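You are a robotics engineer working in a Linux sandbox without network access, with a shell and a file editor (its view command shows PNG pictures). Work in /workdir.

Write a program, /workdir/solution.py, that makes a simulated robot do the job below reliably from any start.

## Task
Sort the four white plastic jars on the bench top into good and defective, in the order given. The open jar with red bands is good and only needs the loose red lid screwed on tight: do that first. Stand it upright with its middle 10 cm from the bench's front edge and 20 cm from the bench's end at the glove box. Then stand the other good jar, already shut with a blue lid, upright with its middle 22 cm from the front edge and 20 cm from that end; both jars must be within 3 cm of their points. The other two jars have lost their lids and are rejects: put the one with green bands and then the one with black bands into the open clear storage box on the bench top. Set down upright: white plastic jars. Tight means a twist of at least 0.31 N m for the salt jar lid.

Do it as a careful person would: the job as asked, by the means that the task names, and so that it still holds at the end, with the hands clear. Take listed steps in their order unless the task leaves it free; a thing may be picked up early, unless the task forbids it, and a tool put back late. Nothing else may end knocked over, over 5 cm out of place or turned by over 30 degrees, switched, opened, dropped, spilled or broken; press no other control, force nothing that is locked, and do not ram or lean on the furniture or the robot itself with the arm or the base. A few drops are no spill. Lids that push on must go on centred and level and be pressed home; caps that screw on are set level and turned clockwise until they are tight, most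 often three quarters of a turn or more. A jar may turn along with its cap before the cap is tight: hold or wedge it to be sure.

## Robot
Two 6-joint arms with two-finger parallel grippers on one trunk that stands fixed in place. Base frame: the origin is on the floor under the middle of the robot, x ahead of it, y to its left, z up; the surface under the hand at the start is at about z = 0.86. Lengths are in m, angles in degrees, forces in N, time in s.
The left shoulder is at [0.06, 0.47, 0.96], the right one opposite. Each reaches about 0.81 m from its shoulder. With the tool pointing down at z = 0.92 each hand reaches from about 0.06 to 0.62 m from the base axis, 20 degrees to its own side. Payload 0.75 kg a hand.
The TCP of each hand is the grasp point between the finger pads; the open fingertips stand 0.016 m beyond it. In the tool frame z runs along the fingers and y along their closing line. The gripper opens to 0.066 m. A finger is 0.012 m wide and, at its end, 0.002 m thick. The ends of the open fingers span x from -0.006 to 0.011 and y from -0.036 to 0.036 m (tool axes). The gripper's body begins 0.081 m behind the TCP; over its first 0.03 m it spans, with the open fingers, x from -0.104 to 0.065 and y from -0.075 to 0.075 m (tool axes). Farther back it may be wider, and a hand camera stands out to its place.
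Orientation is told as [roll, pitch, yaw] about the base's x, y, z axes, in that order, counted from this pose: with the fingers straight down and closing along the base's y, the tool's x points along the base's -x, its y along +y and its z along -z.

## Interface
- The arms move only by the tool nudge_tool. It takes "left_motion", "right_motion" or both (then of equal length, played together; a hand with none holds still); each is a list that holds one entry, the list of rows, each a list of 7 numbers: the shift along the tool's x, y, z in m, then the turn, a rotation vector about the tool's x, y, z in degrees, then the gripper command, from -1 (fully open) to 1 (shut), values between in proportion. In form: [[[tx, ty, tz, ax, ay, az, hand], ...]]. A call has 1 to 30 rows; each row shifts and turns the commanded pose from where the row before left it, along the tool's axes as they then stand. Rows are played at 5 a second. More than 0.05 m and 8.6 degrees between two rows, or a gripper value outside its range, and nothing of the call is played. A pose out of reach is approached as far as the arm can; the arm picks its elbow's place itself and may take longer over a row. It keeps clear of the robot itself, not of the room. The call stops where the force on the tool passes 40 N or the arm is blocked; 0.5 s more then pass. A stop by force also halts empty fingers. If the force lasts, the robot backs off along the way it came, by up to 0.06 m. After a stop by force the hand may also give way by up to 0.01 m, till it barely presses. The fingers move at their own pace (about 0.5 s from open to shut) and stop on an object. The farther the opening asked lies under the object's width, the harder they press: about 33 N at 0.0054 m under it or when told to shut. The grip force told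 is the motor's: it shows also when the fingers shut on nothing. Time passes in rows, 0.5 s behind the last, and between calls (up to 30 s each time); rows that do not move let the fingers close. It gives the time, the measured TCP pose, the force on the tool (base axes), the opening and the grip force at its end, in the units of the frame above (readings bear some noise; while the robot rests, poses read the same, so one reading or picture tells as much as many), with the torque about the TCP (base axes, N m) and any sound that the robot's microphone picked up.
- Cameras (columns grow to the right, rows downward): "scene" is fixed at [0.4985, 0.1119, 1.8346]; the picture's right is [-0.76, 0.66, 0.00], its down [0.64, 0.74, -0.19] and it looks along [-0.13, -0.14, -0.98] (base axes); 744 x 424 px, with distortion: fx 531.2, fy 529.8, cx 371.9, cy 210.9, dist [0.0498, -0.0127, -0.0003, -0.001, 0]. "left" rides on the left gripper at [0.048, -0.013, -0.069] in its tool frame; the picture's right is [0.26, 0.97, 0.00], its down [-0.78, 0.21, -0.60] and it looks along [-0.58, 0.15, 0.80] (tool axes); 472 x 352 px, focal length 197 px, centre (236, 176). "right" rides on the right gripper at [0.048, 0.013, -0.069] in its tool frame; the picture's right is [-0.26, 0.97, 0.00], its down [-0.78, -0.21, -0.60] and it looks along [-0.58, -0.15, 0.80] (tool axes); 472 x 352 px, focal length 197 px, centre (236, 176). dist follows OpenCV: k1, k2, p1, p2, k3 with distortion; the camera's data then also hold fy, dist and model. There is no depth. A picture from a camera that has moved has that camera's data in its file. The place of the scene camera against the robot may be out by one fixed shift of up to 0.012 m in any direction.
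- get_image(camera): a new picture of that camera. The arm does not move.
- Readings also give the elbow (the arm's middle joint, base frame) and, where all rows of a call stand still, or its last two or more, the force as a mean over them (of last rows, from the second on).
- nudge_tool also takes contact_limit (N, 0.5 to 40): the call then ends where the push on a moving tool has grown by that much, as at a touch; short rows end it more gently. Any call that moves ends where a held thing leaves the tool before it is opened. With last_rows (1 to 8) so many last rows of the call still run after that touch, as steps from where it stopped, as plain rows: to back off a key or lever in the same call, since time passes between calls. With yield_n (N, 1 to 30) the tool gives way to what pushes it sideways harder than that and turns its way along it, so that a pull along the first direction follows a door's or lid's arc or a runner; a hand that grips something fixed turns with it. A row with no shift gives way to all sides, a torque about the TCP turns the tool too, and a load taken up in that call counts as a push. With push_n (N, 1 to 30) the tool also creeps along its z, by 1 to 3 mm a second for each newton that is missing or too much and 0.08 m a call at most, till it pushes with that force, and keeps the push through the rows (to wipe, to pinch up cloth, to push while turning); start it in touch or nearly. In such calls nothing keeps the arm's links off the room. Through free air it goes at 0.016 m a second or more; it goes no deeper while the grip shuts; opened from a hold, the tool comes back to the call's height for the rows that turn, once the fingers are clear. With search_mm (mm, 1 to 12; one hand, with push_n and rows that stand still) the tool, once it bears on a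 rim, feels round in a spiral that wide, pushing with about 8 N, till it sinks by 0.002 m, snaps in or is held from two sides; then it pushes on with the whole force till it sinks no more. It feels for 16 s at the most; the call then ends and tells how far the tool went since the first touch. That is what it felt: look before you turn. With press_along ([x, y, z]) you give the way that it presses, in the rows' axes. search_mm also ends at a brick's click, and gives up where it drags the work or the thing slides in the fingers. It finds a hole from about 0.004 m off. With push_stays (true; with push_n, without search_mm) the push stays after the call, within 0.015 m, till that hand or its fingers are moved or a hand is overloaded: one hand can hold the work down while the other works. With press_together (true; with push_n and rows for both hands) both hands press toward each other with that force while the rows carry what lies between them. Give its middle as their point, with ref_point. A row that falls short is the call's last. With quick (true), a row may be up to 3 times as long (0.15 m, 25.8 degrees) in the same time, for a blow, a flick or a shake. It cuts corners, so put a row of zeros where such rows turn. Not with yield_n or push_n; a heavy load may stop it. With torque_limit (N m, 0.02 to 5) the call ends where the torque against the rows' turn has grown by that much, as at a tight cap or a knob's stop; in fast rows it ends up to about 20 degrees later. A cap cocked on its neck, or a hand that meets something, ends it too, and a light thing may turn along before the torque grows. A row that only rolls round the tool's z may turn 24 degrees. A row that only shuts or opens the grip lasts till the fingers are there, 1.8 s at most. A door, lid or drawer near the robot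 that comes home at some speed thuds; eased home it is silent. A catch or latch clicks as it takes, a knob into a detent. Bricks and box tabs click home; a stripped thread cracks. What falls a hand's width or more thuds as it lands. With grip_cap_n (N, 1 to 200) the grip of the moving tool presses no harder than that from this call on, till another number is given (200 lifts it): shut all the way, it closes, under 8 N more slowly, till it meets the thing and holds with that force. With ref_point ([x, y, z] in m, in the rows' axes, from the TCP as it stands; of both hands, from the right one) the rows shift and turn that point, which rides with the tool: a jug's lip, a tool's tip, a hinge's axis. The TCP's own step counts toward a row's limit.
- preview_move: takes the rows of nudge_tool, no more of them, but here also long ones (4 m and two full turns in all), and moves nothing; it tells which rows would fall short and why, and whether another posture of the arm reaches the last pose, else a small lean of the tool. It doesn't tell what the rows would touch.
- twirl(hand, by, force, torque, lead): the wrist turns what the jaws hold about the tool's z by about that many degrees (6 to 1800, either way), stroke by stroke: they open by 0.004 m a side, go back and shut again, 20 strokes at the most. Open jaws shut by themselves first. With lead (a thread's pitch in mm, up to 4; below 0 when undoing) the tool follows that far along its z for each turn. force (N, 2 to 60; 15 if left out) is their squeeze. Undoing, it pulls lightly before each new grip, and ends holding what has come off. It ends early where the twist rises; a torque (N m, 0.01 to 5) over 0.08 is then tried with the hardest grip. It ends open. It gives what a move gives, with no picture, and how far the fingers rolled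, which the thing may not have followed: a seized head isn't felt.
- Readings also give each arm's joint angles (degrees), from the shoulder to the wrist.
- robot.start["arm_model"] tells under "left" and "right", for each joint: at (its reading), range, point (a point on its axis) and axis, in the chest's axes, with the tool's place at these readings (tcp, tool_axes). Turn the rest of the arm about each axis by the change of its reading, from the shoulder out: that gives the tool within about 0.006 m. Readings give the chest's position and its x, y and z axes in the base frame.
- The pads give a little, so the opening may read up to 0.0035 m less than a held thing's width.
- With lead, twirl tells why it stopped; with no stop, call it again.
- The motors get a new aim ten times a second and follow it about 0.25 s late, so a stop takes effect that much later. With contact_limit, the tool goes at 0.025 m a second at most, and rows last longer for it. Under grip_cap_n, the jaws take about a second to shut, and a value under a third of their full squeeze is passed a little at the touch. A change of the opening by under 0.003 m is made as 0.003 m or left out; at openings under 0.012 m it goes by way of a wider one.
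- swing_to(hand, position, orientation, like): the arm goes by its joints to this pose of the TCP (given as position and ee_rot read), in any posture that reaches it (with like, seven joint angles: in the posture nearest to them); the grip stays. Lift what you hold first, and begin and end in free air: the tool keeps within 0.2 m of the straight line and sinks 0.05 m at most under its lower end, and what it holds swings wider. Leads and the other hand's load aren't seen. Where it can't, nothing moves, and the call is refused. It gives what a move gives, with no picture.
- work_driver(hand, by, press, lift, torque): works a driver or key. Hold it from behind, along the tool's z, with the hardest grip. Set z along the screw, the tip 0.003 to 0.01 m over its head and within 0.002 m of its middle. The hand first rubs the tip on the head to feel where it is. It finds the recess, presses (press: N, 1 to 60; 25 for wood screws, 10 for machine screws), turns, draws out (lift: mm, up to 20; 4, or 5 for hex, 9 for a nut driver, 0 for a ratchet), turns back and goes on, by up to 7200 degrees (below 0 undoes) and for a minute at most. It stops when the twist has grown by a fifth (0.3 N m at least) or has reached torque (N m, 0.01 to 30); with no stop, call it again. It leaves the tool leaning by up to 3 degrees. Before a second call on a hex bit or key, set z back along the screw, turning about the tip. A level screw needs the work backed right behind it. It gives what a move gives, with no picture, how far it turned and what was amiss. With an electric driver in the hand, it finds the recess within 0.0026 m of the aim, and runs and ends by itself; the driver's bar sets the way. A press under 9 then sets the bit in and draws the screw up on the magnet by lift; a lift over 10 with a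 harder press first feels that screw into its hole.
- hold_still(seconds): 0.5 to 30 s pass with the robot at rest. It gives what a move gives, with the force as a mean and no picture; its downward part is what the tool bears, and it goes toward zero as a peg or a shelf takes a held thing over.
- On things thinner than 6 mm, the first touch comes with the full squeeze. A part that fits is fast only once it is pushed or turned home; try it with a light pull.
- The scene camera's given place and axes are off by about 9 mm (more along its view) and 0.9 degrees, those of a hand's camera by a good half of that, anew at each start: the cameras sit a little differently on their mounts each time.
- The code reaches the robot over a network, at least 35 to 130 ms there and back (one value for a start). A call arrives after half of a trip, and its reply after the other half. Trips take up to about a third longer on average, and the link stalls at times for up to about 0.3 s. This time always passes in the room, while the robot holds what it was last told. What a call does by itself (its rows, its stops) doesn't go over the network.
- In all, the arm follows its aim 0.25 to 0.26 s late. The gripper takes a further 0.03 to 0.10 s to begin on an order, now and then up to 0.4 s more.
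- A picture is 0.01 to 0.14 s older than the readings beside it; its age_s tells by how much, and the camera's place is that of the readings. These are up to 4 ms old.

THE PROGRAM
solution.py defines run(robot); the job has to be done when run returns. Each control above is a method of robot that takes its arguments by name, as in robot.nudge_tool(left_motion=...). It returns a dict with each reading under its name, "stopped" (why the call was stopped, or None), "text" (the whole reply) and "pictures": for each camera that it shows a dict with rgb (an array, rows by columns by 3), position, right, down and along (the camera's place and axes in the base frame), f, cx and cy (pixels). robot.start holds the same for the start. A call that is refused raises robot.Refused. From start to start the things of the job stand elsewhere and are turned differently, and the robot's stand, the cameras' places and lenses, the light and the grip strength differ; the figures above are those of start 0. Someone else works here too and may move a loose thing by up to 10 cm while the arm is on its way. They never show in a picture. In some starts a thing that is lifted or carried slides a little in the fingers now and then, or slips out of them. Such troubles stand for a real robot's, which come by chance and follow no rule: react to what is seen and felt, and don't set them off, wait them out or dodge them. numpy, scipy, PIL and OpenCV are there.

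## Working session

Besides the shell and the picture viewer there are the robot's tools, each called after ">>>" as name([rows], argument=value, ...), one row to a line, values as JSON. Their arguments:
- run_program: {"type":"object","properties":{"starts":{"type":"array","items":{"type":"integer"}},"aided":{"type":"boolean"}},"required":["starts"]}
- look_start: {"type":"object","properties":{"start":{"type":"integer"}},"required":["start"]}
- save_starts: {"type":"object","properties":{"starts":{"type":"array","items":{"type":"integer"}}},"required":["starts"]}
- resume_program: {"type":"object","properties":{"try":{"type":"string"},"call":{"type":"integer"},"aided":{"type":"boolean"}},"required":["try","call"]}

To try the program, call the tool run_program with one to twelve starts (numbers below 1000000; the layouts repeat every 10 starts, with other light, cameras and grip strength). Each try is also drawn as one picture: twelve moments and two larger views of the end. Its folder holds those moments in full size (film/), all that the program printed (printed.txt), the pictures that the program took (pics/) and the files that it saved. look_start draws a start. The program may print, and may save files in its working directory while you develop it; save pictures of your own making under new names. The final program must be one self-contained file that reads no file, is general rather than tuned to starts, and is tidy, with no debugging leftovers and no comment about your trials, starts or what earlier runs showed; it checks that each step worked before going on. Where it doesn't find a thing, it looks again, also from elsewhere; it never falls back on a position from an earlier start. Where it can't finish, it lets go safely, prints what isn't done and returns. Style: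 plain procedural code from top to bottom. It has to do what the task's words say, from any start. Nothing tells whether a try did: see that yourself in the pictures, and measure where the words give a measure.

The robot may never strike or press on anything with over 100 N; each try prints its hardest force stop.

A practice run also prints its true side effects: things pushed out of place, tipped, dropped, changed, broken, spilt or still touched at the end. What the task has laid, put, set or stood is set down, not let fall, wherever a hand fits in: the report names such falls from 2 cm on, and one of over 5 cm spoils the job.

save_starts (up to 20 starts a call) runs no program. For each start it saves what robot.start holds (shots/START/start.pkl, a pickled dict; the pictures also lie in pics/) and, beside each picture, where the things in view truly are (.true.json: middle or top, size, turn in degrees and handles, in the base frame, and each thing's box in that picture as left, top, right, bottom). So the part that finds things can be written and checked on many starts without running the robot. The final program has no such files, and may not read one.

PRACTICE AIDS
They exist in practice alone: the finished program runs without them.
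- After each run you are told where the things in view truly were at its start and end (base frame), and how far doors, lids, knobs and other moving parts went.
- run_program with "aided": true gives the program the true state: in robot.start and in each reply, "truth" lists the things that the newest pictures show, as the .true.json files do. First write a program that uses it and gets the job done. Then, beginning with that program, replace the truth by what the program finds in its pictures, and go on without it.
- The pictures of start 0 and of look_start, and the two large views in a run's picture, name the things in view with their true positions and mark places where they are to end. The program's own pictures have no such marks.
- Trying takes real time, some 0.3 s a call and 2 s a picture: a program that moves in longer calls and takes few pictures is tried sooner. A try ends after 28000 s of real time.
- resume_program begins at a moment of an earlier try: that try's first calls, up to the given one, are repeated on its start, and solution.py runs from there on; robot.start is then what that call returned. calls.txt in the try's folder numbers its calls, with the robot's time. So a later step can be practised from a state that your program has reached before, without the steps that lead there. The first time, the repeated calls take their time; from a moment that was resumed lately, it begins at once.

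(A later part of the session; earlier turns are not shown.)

```bash
cd /workdir; wc -l src/*.py; cat build.sh; md5sum solution.py
```

```text
   49 src/a_head.py
  100 src/b_kin.py
  532 src/c_vis.py
   96 src/d_clear.py
   74 src/e_state.py
  157 src/f_move.py
  173 src/g_survey.py
  136 src/h_plan.py
  168 src/i_handle.py
  104 src/j_cap.py
  106 src/k_job.py
 1695 total
cd /workdir; cat src/*.py $@ > solution.py; python3 -c "import ast;ast.parse(open('solution.py').read())"
190ccca9e2e758f39c6ffa40d793189a  solution.py
```

```bash
cd /workdir; cat src/a_head.py src/j_cap.py src/k_job.py
```

```text
"""Sort four jars: cap and stand the two good ones, put the two rejects into the box.

The program fits the outlines of jars, lid, box and its own fingers to its pictures. One least-squares
estimate holds both where the things are and how far arms and cameras are off their readings.
Every step is planned on that estimate, checked by a close look, and checked again when it is done.
Lengths are in metres and angles in radians unless a name or comment says otherwise.
"""
import cv2
import numpy as np
from scipy.ndimage import map_coordinates
from scipy.spatial.transform import Rotation

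DEG = np.pi / 180
UP = np.array([0.0, 0.0, 1.0])
HANDS = ("left", "right")
BENCH_Z = 0.86
JARS = ("salt", "blue", "green", "black")
TITLES = {"salt": "the jar with red bands", "blue": "the jar with the blue lid", "green": "the jar with green bands",
          "black": "the jar with black bands", "lid": "the red lid", "box": "the storage box"}
COLOURS = {"salt": "red", "lid": "red", "blue": "blue", "green": "green", "black": "black"}

# Shapes: profiles as (radius, height), the box as (half width, half length, height).
BODY = [(0.0275, 0.0), (0.0301, 0.003), (0.0301, 0.060), (0.0278, 0.066), (0.0235, 0.074)]
NECK = [(0.0227, 0.074), (0.0227, 0.093)]
COLLAR = [(0.0248, 0.0755), (0.0248, 0.078)]
LID = [(0.0254, 0.0), (0.0255, 0.015), (0.0246, 0.016)]
LID_LOOSE, LID_SHUT = 0.083, 0.080
BOX = (0.0745, 0.131, 0.103)
BOX_FLOOR = 0.005
# Each fingertip's outline as the hand camera sees it, in tool axes, with y counted from the gripping face.
FINGERTIPS = np.array([[[-25.7, 12.5, -15], [-1.1, -1.0, 12.9], [7.8, 0.8, 18.0], [14.5, 14.8, -15]],
                       [[-12.1, -3.1, -15], [-1.3, -0.2, 15.7], [8.4, -0.5, 16.6], [15.0, -14.0, -15]]]) / 1000

# The arms: upper arm (ahead, up), forearm, wrist to TCP; joint senses against the model used here.
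UPPER_ARM, FOREARM, HAND_LENGTH = (0.05955, 0.3), 0.3, 0.1997
SENSE = {"left": np.array([-1, 1, 1, -1, 1, -1]), "right": np.ones(6)}
REAL_JOINTS = [0, 1, 3, 4, 5, 6]
FINGERS_DOWN = np.diag([-1.0, 1.0, -1.0])
FULL_OPENING = 0.066


class Trouble(Exception):
    """A step that did not work."""


class Lost(Trouble):
    """The named thing is not where it was thought to be."""


# ---------------------------------------------------------------- screwing the lid on

STROKE = 90 * DEG
LEAST_THREAD = 150 * DEG
CAP_GRIP = 0.095
ROLLS = np.arange(-170, 171, 10) * DEG


def plan_tightening(world, site, margin):
    """The cheapest way for one hand to hold the jar at the site from the side
    while the other turns its lid from above, or None."""
    plans, skip = [], ("salt", "lid")
    tilt, bend, heading = (grid.ravel() for grid in np.meshgrid(np.array([76, 78]) * DEG, BENDS, HEADINGS))
    for holder in HANDS:
        capper = other_hand(holder)
        above = np.array([true_joints(world, capper, site + (CAP_GRIP + GRIP_POINT[2] + lift) * UP, aim(0, 0), 1)
                          for lift in (0, 0.05)])
        rolled = np.repeat(above[:, None], len(ROLLS), axis=1)
        rolled[..., 5] = ROLLS
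        if not np.isfinite(strain(world, capper, rolled, skip, margin)).any(axis=1).all():
            continue
        holds = np.array([grip_joints(world, holder, site + BODY_GRIP * UP, tilt, heading, bend, back)
                          for back in (0, HOVER / 2, HOVER)])
        costs = strain(world, holder, holds, skip, margin).max(axis=0)
        for k in np.argsort(costs)[:min(8, np.isfinite(costs).sum())]:
            turning = strain(world, capper, rolled, skip, 0.7 * margin, holds[0, k]).max(axis=0)
            windows = np.lib.stride_tricks.sliding_window_view(turning, round(STROKE / (10 * DEG)) + 1).max(axis=1)
            if np.isfinite(windows).any():
                plans.append({"cost": costs[k] + windows.min(), "heading": above[0, 5] - ROLLS[windows.argmin()],
                              "holder": holder, "hold": (tilt[k], heading[k], bend[k])})
    return min(plans, key=lambda plan: plan["cost"], default=None)


def make_room(world, margin):
    """Moves the salt jar if both hands can't work on it with that margin where it stands."""
    place = place_of(world, "salt")
    if plan_tightening(world, place, margin) is None:
        sites = [(plan_tightening(world, site, 1.0), site) for site in free_spots(world, "salt", place)[:200]]
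        sites = [(plan["cost"] + 4 * length(site - place), site) for plan, site in sites if plan]
        if not sites:
            raise Trouble("there is no place where both hands get at the jar with red bands")
        bring(world, "salt", min(sites, key=lambda entry: entry[0])[1])


def roll(world, hand, angle, rows, **options):
    """Turns the wrist's last joint alone and counts how far the lid goes along.
    Returns whether the call ended at its torque limit."""
    before = world["q"][hand][5]
    path = world["aim"][hand] + np.linspace(0, angle, rows + 1)[1:, None] * np.eye(6)[5]
    stopped = follow(world, hand, path, **options)
    if world["grip"][hand] > 0:
        world["screwed"] += world["q"][hand][5] - before
    if stopped and "torque" not in stopped:
        raise Trouble(f"the {hand} hand was stopped: {stopped}")
    return bool(stopped)


def screw(world, hand):
    """Turns the lid clockwise, stroke by stroke, until the wrist has felt it tight several times.
    A lid that binds too early is taken to be cocked, and is turned back and gripped anew."""
    tcp, axes = true_tool(world, hand, world["aim"][hand])[:2]
    first, felt = world["aim"][hand][5], 0
    for _ in range(9):
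        set_grip(world, hand, 0)
        if not 0.044 < world["opening"][hand] < 0.055:
            raise Trouble("the fingers did not close on the red lid")
        move_to(world, hand, tcp - 0.0015 * UP, axes, 0.003, tries=0)
        snug = roll(world, hand, STROKE, 30, torque_limit=0.2)
        while snug and felt < 6 and world["q"][hand][5] - first < STROKE + 6 * DEG:
            roll(world, hand, 1.5 * DEG, 1)
            twist = world["reply"][hand + "_ft_torque"][2]
            felt += (twist > 0.4) + 2 * (twist > 0.55)
            if twist > 0.33 and world["screwed"] < LEAST_THREAD:
                snug, felt = roll(world, hand, first - world["aim"][hand][5], 12), 0
        if felt >= 6:
            return
        set_grip(world, hand, FULL_OPENING)
        roll(world, hand, first - world["aim"][hand][5], 12)
        move_to(world, hand, tcp, axes, 0.001)
    raise Trouble("the red lid does not get tight")


def tighten(world):
    """One hand holds the jar by its body while the other screws the lid tight."""
    plan = plan_tightening(world, place_of(world, "salt"), 0.75)
    if plan is None:
        raise Trouble("both hands can't get at the jar with red bands")
    holder, capper = plan["holder"], other_hand(plan["holder"])
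    park(world, capper)
    reach_for(world, holder, "salt", BODY_GRIP * UP, *plan["hold"], stages=(HOVER, 0.045, 0.015, 0))
    set_grip(world, holder, 0)
    if not 0.054 < world["opening"][holder] < 0.063:
        raise Trouble("the fingers did not close on the jar with red bands")
    on_axis = aim(0, plan["heading"]) @ [0.002, 0, 0]
    reach_for(world, capper, "salt", CAP_GRIP * UP + on_axis, 0, plan["heading"], 1, stages=(0.05, 0.03, 0))
    screw(world, capper)
    world["lids"]["salt"] = LID_SHUT
    back_off(world, capper)
    park(world, capper)
    back_off(world, holder)
    if not inspect(world, holder, "salt"):
        raise Lost("salt")


# ---------------------------------------------------------------- the job

def cap(world):
    if "salt" not in world["lids"]:
        make_room(world, 0.92)
        bring(world, "lid", "mouth")
    if world["lids"]["salt"] == LID_LOOSE:
        make_room(world, 0.75)
        tighten(world)


def stand(world, name, from_front):
    goal = np.r_[to_base(world, (from_front, -0.20)), BENCH_Z]
    if length(place_of(world, name) - goal) > 0.015:
        bring(world, name, goal)
    if length(place_of(world, name) - goal) > 0.015:
        raise Trouble(f"{TITLES[name]} is off its point")


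def reject(world, name):
    if not in_box(world, place_of(world, name)):
        bring(world, name, "box")
    if not in_box(world, place_of(world, name)):
        raise Trouble(f"{TITLES[name]} is not in the box")


def missing(world):
    return [name for name in JARS + ("box",) + ("lid",) * ("salt" not in world["lids"]) if name not in things(world)]


def find_everything(world):
    """Looks for all that has no known place. Until it is tight, the red lid may be on its jar or off it."""
    if missing(world) or world["corner"] is None:
        survey(world, missing(world))
    if {"salt", "lid"} & set(missing(world)) and world["lids"].get("salt") != LID_SHUT:
        if world["lids"].pop("salt", None) is None:
            world["lids"]["salt"] = LID_LOOSE
        for name in ("salt", "lid"):
            forget(world, name)
        survey(world, missing(world))
    if world["corner"] is None:
        raise Trouble("the bench's corner is not to be seen")
    if missing(world):
        raise Lost(missing(world)[0])


def free_hands(world):
    """Sets down what is held, opens both hands and parks them, the higher hand first."""
    held = world["held"]
    if held:
        for spot in free_spots(world, held["name"], held_pose(world)[0], 0.03)[:60:10]:
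            try:
                put_down(world, spot)
            except Trouble:
                pass
            if not world["held"]:
                break
        else:
            (tcp, axes), foot = tool_now(world, held["hand"]), held_pose(world)[0]
            world["held"] = None
            slide(world, held["hand"], tcp + (BENCH_Z - foot[2]) * UP, axes, contact_limit=15)
    for hand in sorted(HANDS, key=lambda hand: -tool_now(world, hand)[0][2]):
        if world["grip"][hand] > -1 or tool_now(world, hand)[0][2] < BENCH_Z + 0.13:
            back_off(world, hand)
        try:
            park(world, hand)
        except Trouble as trouble:
            print(f"Could not park: {trouble}.")


def persist(world, step, *arguments):
    """Tries a step up to five times, with free hands and a fresh look after each failure. Returns whether it worked."""
    for _ in range(5):
        try:
            find_everything(world)
            step(world, *arguments)
            return True
        except Lost as lost:
            print(f"Lost sight of {TITLES[lost.args[0]]}.")
            free_hands(world)
            if lost.args[0] in world["boxed"]:
                print("It was let go on the box's floor, but is not seen standing there.")
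            else:
                forget(world, lost.args[0])
        except Trouble as trouble:
            print(f"Trouble: {trouble}.")
            free_hands(world)
            inspect(world, "scene")
    return False


def run(robot):
    world = new_world(robot)
    steps = [("screwing the red lid on tight", cap),
             ("standing the jar with red bands on its point", stand, "salt", 0.10),
             ("standing the jar with the blue lid on its point", stand, "blue", 0.22),
             ("putting the jar with green bands into the box", reject, "green"),
             ("putting the jar with black bands into the box", reject, "black")]
    for _ in range(2):
        for number, (_, step, *arguments) in enumerate(steps):
            if not persist(world, step, *arguments):
                print("Not done: " + "; ".join(entry[0] for entry in steps[number:]) + ".")
                return
        free_hands(world)
        inspect(world, "scene")
    print("Done.")
```

```bash
cd /workdir; cat src/i_handle.py src/h_plan.py
```

```text
# ---------------------------------------------------------------- picking up and putting down

def move_to(world, hand, tcp, axes, within, tries=8):
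    stopped = slide(world, hand, tcp, axes, 0.012) or settle(world, hand, within, tries) or relax(world, hand)
    if stopped:
        raise Trouble(f"the {hand} hand was stopped: {stopped}")


def reach_for(world, hand, name, offset, tilt, heading, bend, stages=(HOVER, 0.04, 0.0)):
    """Brings the open fingers round the point at that offset from the thing's foot, with a look before each stage."""
    planned, axes = place_of(world, name), aim(tilt, heading)
    travel(world, hand, grip_joints(world, hand, planned + offset, tilt, heading, bend, stages[0]))
    for back in stages[1:]:
        if not inspect(world, hand, name):
            raise Lost(name)
        if length(place_of(world, name) - planned) > 0.012:
            raise Trouble(f"{TITLES[name]} has been moved")
        foot, lean = pose_in(world, world["slot"][name])
        move_to(world, hand, foot + lean @ offset - axes @ (GRIP_POINT + back * UP), axes, 0.0012)


def back_off(world, hand):
    """Opens the hand and draws it back along its fingers, as far as the arm allows."""
    set_grip(world, hand, FULL_OPENING)
    tcp, axes = tool_now(world, hand)
    for back in (HOVER, 0.05, 0.03):
        if np.isfinite(line(world, hand, tcp - back * axes[:, 2], axes)).all():
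            slide(world, hand, tcp - back * axes[:, 2] + 0.003 * UP, axes)
            return


def pick_up(world, name, hand, grip):
    tilt, bend, heading = TILTS[grip[0]], BENDS[grip[1]], HEADINGS[grip[2]]
    park(world, other_hand(hand))
    reach_for(world, hand, name, grip_height(world, name) * UP, tilt, heading, bend)
    set_grip(world, hand, 0)
    if not 0.038 < world["opening"][hand] < 0.063:
        raise Trouble(f"the fingers did not close on {TITLES[name]}")
    tcp, axes = tool_now(world, hand)
    frame = aim(tilt, 0) @ aim(tilt, heading).T @ axes
    height = grip_height(world, name)
    point = frame @ axes.T @ (place_of(world, name) + height * UP - tcp)
    add_unknowns(world, "held", [point[0], 0, point[2], 0, 0, 0], [1e-3] * 6)
    forget(world, name)
    world["held"] = {"name": name, "hand": hand, "frame": frame, "grip": grip, "height": height, "measured": False}
    hold_at(world, held_pose(world)[0] + 0.022 * UP, 0.003)


def in_hand(world):
    """The held thing's foot and axes, counted from the TCP in axes that were level when it was gripped."""
    point, lean = pose_in(world, world["slot"]["held"])
    return point - world["held"]["height"] * lean[:, 2], lean


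def held_pose(world):
    """The held thing's foot and axes in the base frame."""
    tcp, axes = tool_now(world, world["held"]["hand"])
    foot, lean = in_hand(world)
    level = axes @ world["held"]["frame"].T
    return tcp + level @ foot, level @ lean


def hold_at(world, target, within, tries=8):
    """Moves the held thing straight to where it is upright with its foot at the target."""
    foot, lean = in_hand(world)
    level = turn(2, HEADINGS[world["held"]["grip"][2]]) @ lean.T
    move_to(world, world["held"]["hand"], target - level @ foot, level @ world["held"]["frame"], within, tries)


def carry(world, goal):
    """Carries the held thing to over its goal, and on if the goal has been moved meanwhile.
    Returns the target for its foot."""
    name, hand = world["held"]["name"], world["held"]["hand"]
    for leg in range(4):
        watch_box(world)
        inspect(world, "scene")
        wanted = "salt" if leg and isinstance(goal, str) and goal == "mouth" else None
        if not inspect(world, hand, wanted) and wanted:
            raise Lost(wanted)
        foot, targets = held_pose(world)[0], targets_for(world, name, goal)
        below = [target for target in targets if length((target - foot)[:2]) < 0.014]
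        if leg and below:
            return min(below, key=lambda target: length(target - foot))
        costs = np.full((len(TILTS), len(BENDS), len(HEADINGS)), np.inf)
        costs[world["held"]["grip"]] = 0
        plan = plan_carry(world, hand, name, foot, costs, targets, 0.4)
        if plan is None:
            break
        stopped = follow(world, hand, plan["path"][1:])
        if stopped:
            raise Trouble(f"the {hand} hand was stopped: {stopped}")
        world["held"]["grip"] = plan["put"]
        hold_at(world, np.r_[plan["target"][:2], held_pose(world)[0][2]], 0.004)
    raise Trouble(f"no way to carry {TITLES[name]}")


def sink(world, target, short):
    """Lowers the held thing to the target without forcing it. Returns whether its foot ends less than short over it."""
    hold_at(world, target, short, tries=0)
    return held_pose(world)[0][2] < target[2] + short


def seat_lid(world, mouth, attempt):
    """Lowers the held lid over the jar's neck. Where it meets the rim, it is lifted and tried a little aside,
    along a spiral that widens with each attempt. Returns whether it is on."""
    for k in range(7):
        aside = 0.00025 * (3 + attempt) * np.sqrt(k) * turn(2, 2.4 * k + attempt)[:, 0]
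        hold_at(world, mouth + aside + 0.0135 * UP, 0.0007)
        if sink(world, mouth + aside + 0.005 * UP, 0.0035) and sink(world, mouth + aside - 0.001 * UP, 0.005):
            return True
        hold_at(world, mouth + aside + 0.016 * UP, 0.003, tries=0)
    hold_at(world, mouth + 0.04 * UP, 0.003)
    return False


def stand_down(world, target):
    """Lowers the held thing until it stands at the target."""
    hold_at(world, target + 0.016 * UP, 0.002)
    inspect(world, world["held"]["hand"])
    hold_at(world, target + 0.005 * UP, 0.003, tries=2)
    return sink(world, target - 0.002 * UP, 0.018)


def put_down(world, goal):
    """Sets the held thing down at its goal, lets go, and looks whether it stands there."""
    name, hand = world["held"]["name"], world["held"]["hand"]
    for attempt in range(5):
        target = carry(world, goal)
        capping = target[2] > BENCH_Z + 0.05
        if seat_lid(world, target, attempt) if capping else stand_down(world, target):
            break
    else:
        raise Trouble(f"{TITLES[name]} does not go all the way down")
    foot = held_pose(world)[0]
    world["held"] = None
    if capping:
        name, world["lids"]["salt"], world["screwed"] = "salt", LID_LOOSE, 0.0
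    note_place(world, name, foot)
    if in_box(world, foot):
        world["boxed"][name] = foot, spot_of(world, "box")
    back_off(world, hand)
    if not inspect(world, hand, name) and not (name in world["boxed"] and look_into_box(world, hand, name)):
        raise Lost(name)


def look_into_box(world, hand, name):
    """Looks at a jar in the box from up to three other sides. Returns whether it was seen standing there."""
    tilt, heading = (grid.ravel() for grid in np.meshgrid(TILTS[:3], HEADINGS[::3]))
    choices = grip_joints(world, hand, place_of(world, name) + 0.17 * UP, tilt, heading, 1)
    costs = strain(world, hand, choices, ())
    for k in np.argsort(costs)[:min(3, np.isfinite(costs).sum())]:
        travel(world, hand, choices[k])
        if inspect(world, hand, name):
            return True
    return False


def bring(world, name, goal):
    """Takes the thing to its goal, by way of a free spot if no hand reaches both places."""
    for _ in range(3):
        plan = plan_next_move(world, name, targets_for(world, name, goal))
        pick_up(world, name, plan["hand"], plan["pick"])
        put_down(world, plan["target"] if "halfway" in plan else goal)
        if "halfway" not in plan:
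            return
    raise Trouble(f"no way to move {TITLES[name]}")


# ---------------------------------------------------------------- planning grips and ways

GRIP_POINT = np.array([0.003, 0.0, 0.006])
LID_GRIP, BODY_GRIP, NECK_GRIP = 0.0135, 0.054, 0.087
HOVER = 0.07
TILTS, BENDS, HEADINGS = np.array([0, 15, 30, 45, 60, 72, 82]) * DEG, np.array([1, -1]), np.arange(-180, 180, 10) * DEG


def grip_height(world, name):
    """Jars are taken by the neck or the lid, but by the body while the lid lies loose on them."""
    return LID_GRIP if name == "lid" else BODY_GRIP if world["lids"].get(name) == LID_LOOSE else NECK_GRIP


def grip_joints(world, hand, point, tilt, heading, bend, back=0.0):
    """The joint vectors that have the point between the fingers, or that far ahead of them."""
    axes = aim(tilt, heading)
    return true_joints(world, hand, point - axes @ (GRIP_POINT + back * UP), axes, bend)


def strain(world, hand, q, skip, margin=1.0, other=None):
    """A cost for coming close to things, to a straight elbow or to a straight wrist; infinite within the margin."""
    gap = clearance(world, hand, q, skip, home(other_hand(hand)) if other is None else other)
    elbow, wrist = q[..., 2], np.abs(q[..., 4])
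    cost = np.maximum(0.03 - gap, 0) * 60 + np.maximum(62 * DEG - elbow, 0) * 5 + np.maximum(40 * DEG - wrist, 0) * 2
    allowed = (gap > 0.012 * margin) & (wrist > 15 * DEG * margin) & (elbow > (20 + 20 * margin) * DEG)
    return np.where(allowed, cost + 0.1 * np.abs(q[..., 3]) + 0.05 * np.abs(q[..., 5]), np.inf)


def grip_costs(world, hand, name, foot, margin=1.0):
    """The cost of gripping the thing at this place, for each tilt, bend of the wrist and heading."""
    tilt, bend, heading = np.meshgrid(TILTS, BENDS, HEADINGS, indexing="ij")
    point = foot + grip_height(world, name) * UP
    q = np.array([grip_joints(world, hand, point + lift * UP, tilt, heading, bend, back)
                  for lift, back in ((0, 0), (0, HOVER / 2), (0, HOVER), (0.125 if in_box(world, foot) else 0.03, 0))])
    skip = (name, "salt") if foot[2] > BENCH_Z + 0.05 else (name,)
    slant = (1.5 if name == "lid" else 0.4) * tilt + 2 * (tilt > 75 * DEG)
    return strain(world, hand, q, skip, margin).max(axis=0) + slant


def route(world, name, start, end):
    """Points for the foot of a carried thing: low over the bare bench, higher where flat things may lie,
    and round jars where that is shorter than over them. Also the share of the way at each point."""
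    span = length((end - start)[:2])
    shares = np.linspace(0, 1, int(span / 0.012) + 2)
    aside = np.cross(UP, end - start) / (span + 1e-6)
    routes = []
    for swerve in (0, 0.03, -0.03, 0.06, -0.06, 0.1, -0.1, 0.14, -0.14):
        points = start + shares[:, None] * (end - start) + np.sin(np.pi * shares)[:, None] * swerve * aside
        points[:, 2] = BENCH_Z
        depth = from_corner(world, points)[:, 0]
        blocked = (room_gaps(world, points + 0.008 * UP, 0.03, (name,)) < 0.012) | in_box(world, points)
        lift = np.where(blocked, BOX[2] + 0.02, np.where(depth > 0.24, 0.045, 0.022))
        points[:, 2] += (lift - 2 * length(points[:, None] - points)).max(axis=1)
        steps = length(np.diff(points[:, :2], axis=0))
        routes.append((steps @ (1 + 20 * lift[1:] + 10 * (depth[1:] < 0.035)), points))
    points = min(routes, key=lambda entry: entry[0])[1]
    rise, fall = (np.linspace(a, b, int(length(b - a) / 0.012) + 2) for a, b in ((start, points[0]), (points[-1], end)))
    return np.r_[rise[:-1], points, fall[1:]], np.r_[np.zeros(len(rise) - 1), shares, np.ones(len(fall) - 1)]


def plan_carry(world, hand, name, start, pick_costs, targets, margin=1.0):
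    """The cheapest way to carry the thing from the start to one of the targets, or None."""
    plans = []
    swings = wrap(HEADINGS - HEADINGS[:, None])
    for target in targets if np.isfinite(pick_costs).any() else ():
        put_costs = grip_costs(world, hand, name, target, margin)
        costs = pick_costs[..., None] + put_costs[..., None, :] + 0.2 * np.abs(swings)
        feet, shares = route(world, name, start, target)
        for index in np.argsort(costs, axis=None)[:min(200, np.isfinite(costs).sum())]:
            t, b, first, last = grip = np.unravel_index(index, costs.shape)
            if plans and costs[grip] > min(plan["cost"] for plan in plans):
                break
            headings = HEADINGS[first] + shares * swings[first, last]
            path = grip_joints(world, hand, feet + grip_height(world, name) * UP, TILTS[t], headings, BENDS[b])
            worst = strain(world, hand, path[shares < 1], (name,), margin).max()
            if np.isfinite(worst) and np.abs(np.diff(path, axis=0)).max() < 25 * DEG:
                plans.append({"cost": costs[grip] + worst, "hand": hand, "pick": (t, b, first), "put": (t, b, last),
                              "target": target, "path": path[:np.argmax(shares == 1) + 1]})
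                if len(plans) % 3 == 0:
                    break
    return min(plans, key=lambda plan: plan["cost"], default=None)


def plan_move(world, name, start, targets, margin=1.0):
    """The cheapest way for either hand to take the thing from the start to one of the targets, or None."""
    plans = [plan_carry(world, hand, name, start, grip_costs(world, hand, name, start, margin), targets, margin)
             for hand in HANDS]
    return min(filter(None, plans), key=lambda plan: plan["cost"], default=None)


def free_spots(world, name, near, room=0.045):
    """Places on the bare front of the bench with that much room around the thing, the nearest to near first."""
    offsets = np.stack(np.meshgrid(np.arange(0.06, 0.23, 0.02), np.arange(-0.8, -0.1, 0.02)), axis=-1).reshape(-1, 2)
    spots = np.c_[to_base(world, offsets), np.full(len(offsets), BENCH_Z)]
    spots = spots[(room_gaps(world, spots + 0.008 * UP, 0.03, (name,)) > room) & ~in_box(world, spots)]
    return spots[np.argsort(length(spots[:, :2] - near[:2]))]


def plan_next_move(world, name, targets):
    """A move to one of the targets, or else to a free spot from which a second move gets there.
    The margins are cut only where nothing else works."""
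    if not targets:
        raise Trouble(f"there is no room for {TITLES[name]} where it is to go")
    start = place_of(world, name)
    spots = free_spots(world, name, (start + np.mean(targets, axis=0) + [0.6, 0, 0]) / 4)
    for margin, some_spots in ((1.0, spots[:90:6]), (1.0, spots[90::12]), (0.75, spots[::9]), (0.55, spots[::9])):
        best = plan_move(world, name, start, targets, margin)
        if best is not None and best["cost"] < 3.5:
            return best
        choices = [(best["cost"], best)] if best else []
        for spot in some_spots:
            first = plan_move(world, name, start, [spot], margin)
            second = first and plan_move(world, name, spot, targets)
            if second:
                choices.append((max(first["cost"], second["cost"]) + 1, dict(first, halfway=True)))
                if len(choices) > 3:
                    break
        if choices:
            return min(choices, key=lambda choice: choice[0])[1]
    raise Trouble(f"no way to move {TITLES[name]}")


def targets_for(world, name, goal):
    """Where the thing's foot may go. The goal is "mouth" for the salt jar's, "box", or a place on the bench."""
    if not isinstance(goal, str):
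        return [goal] if room_gaps(world, goal + 0.008 * UP, 0.03, (name,)) > 0.004 else []
    if goal == "mouth":
        return [place_of(world, "salt") + LID_LOOSE * UP]
    origin, axes = pose_in(world, world["slot"]["box"])
    others = [place_of(world, other) for other in things(world) if other in JARS and other != name]
    others = [other for other in others if in_box(world, other)]
    rows = (-0.075, -0.045, 0.045, 0.075) + ((-0.015, 0.015) if others else ())
    spots = [origin + axes @ (x, y, BOX_FLOOR) for y in rows for x in (-0.015, 0, 0.015)]
    return [spot for spot in spots if all(length(spot - other) > 0.08 for other in others)]
```

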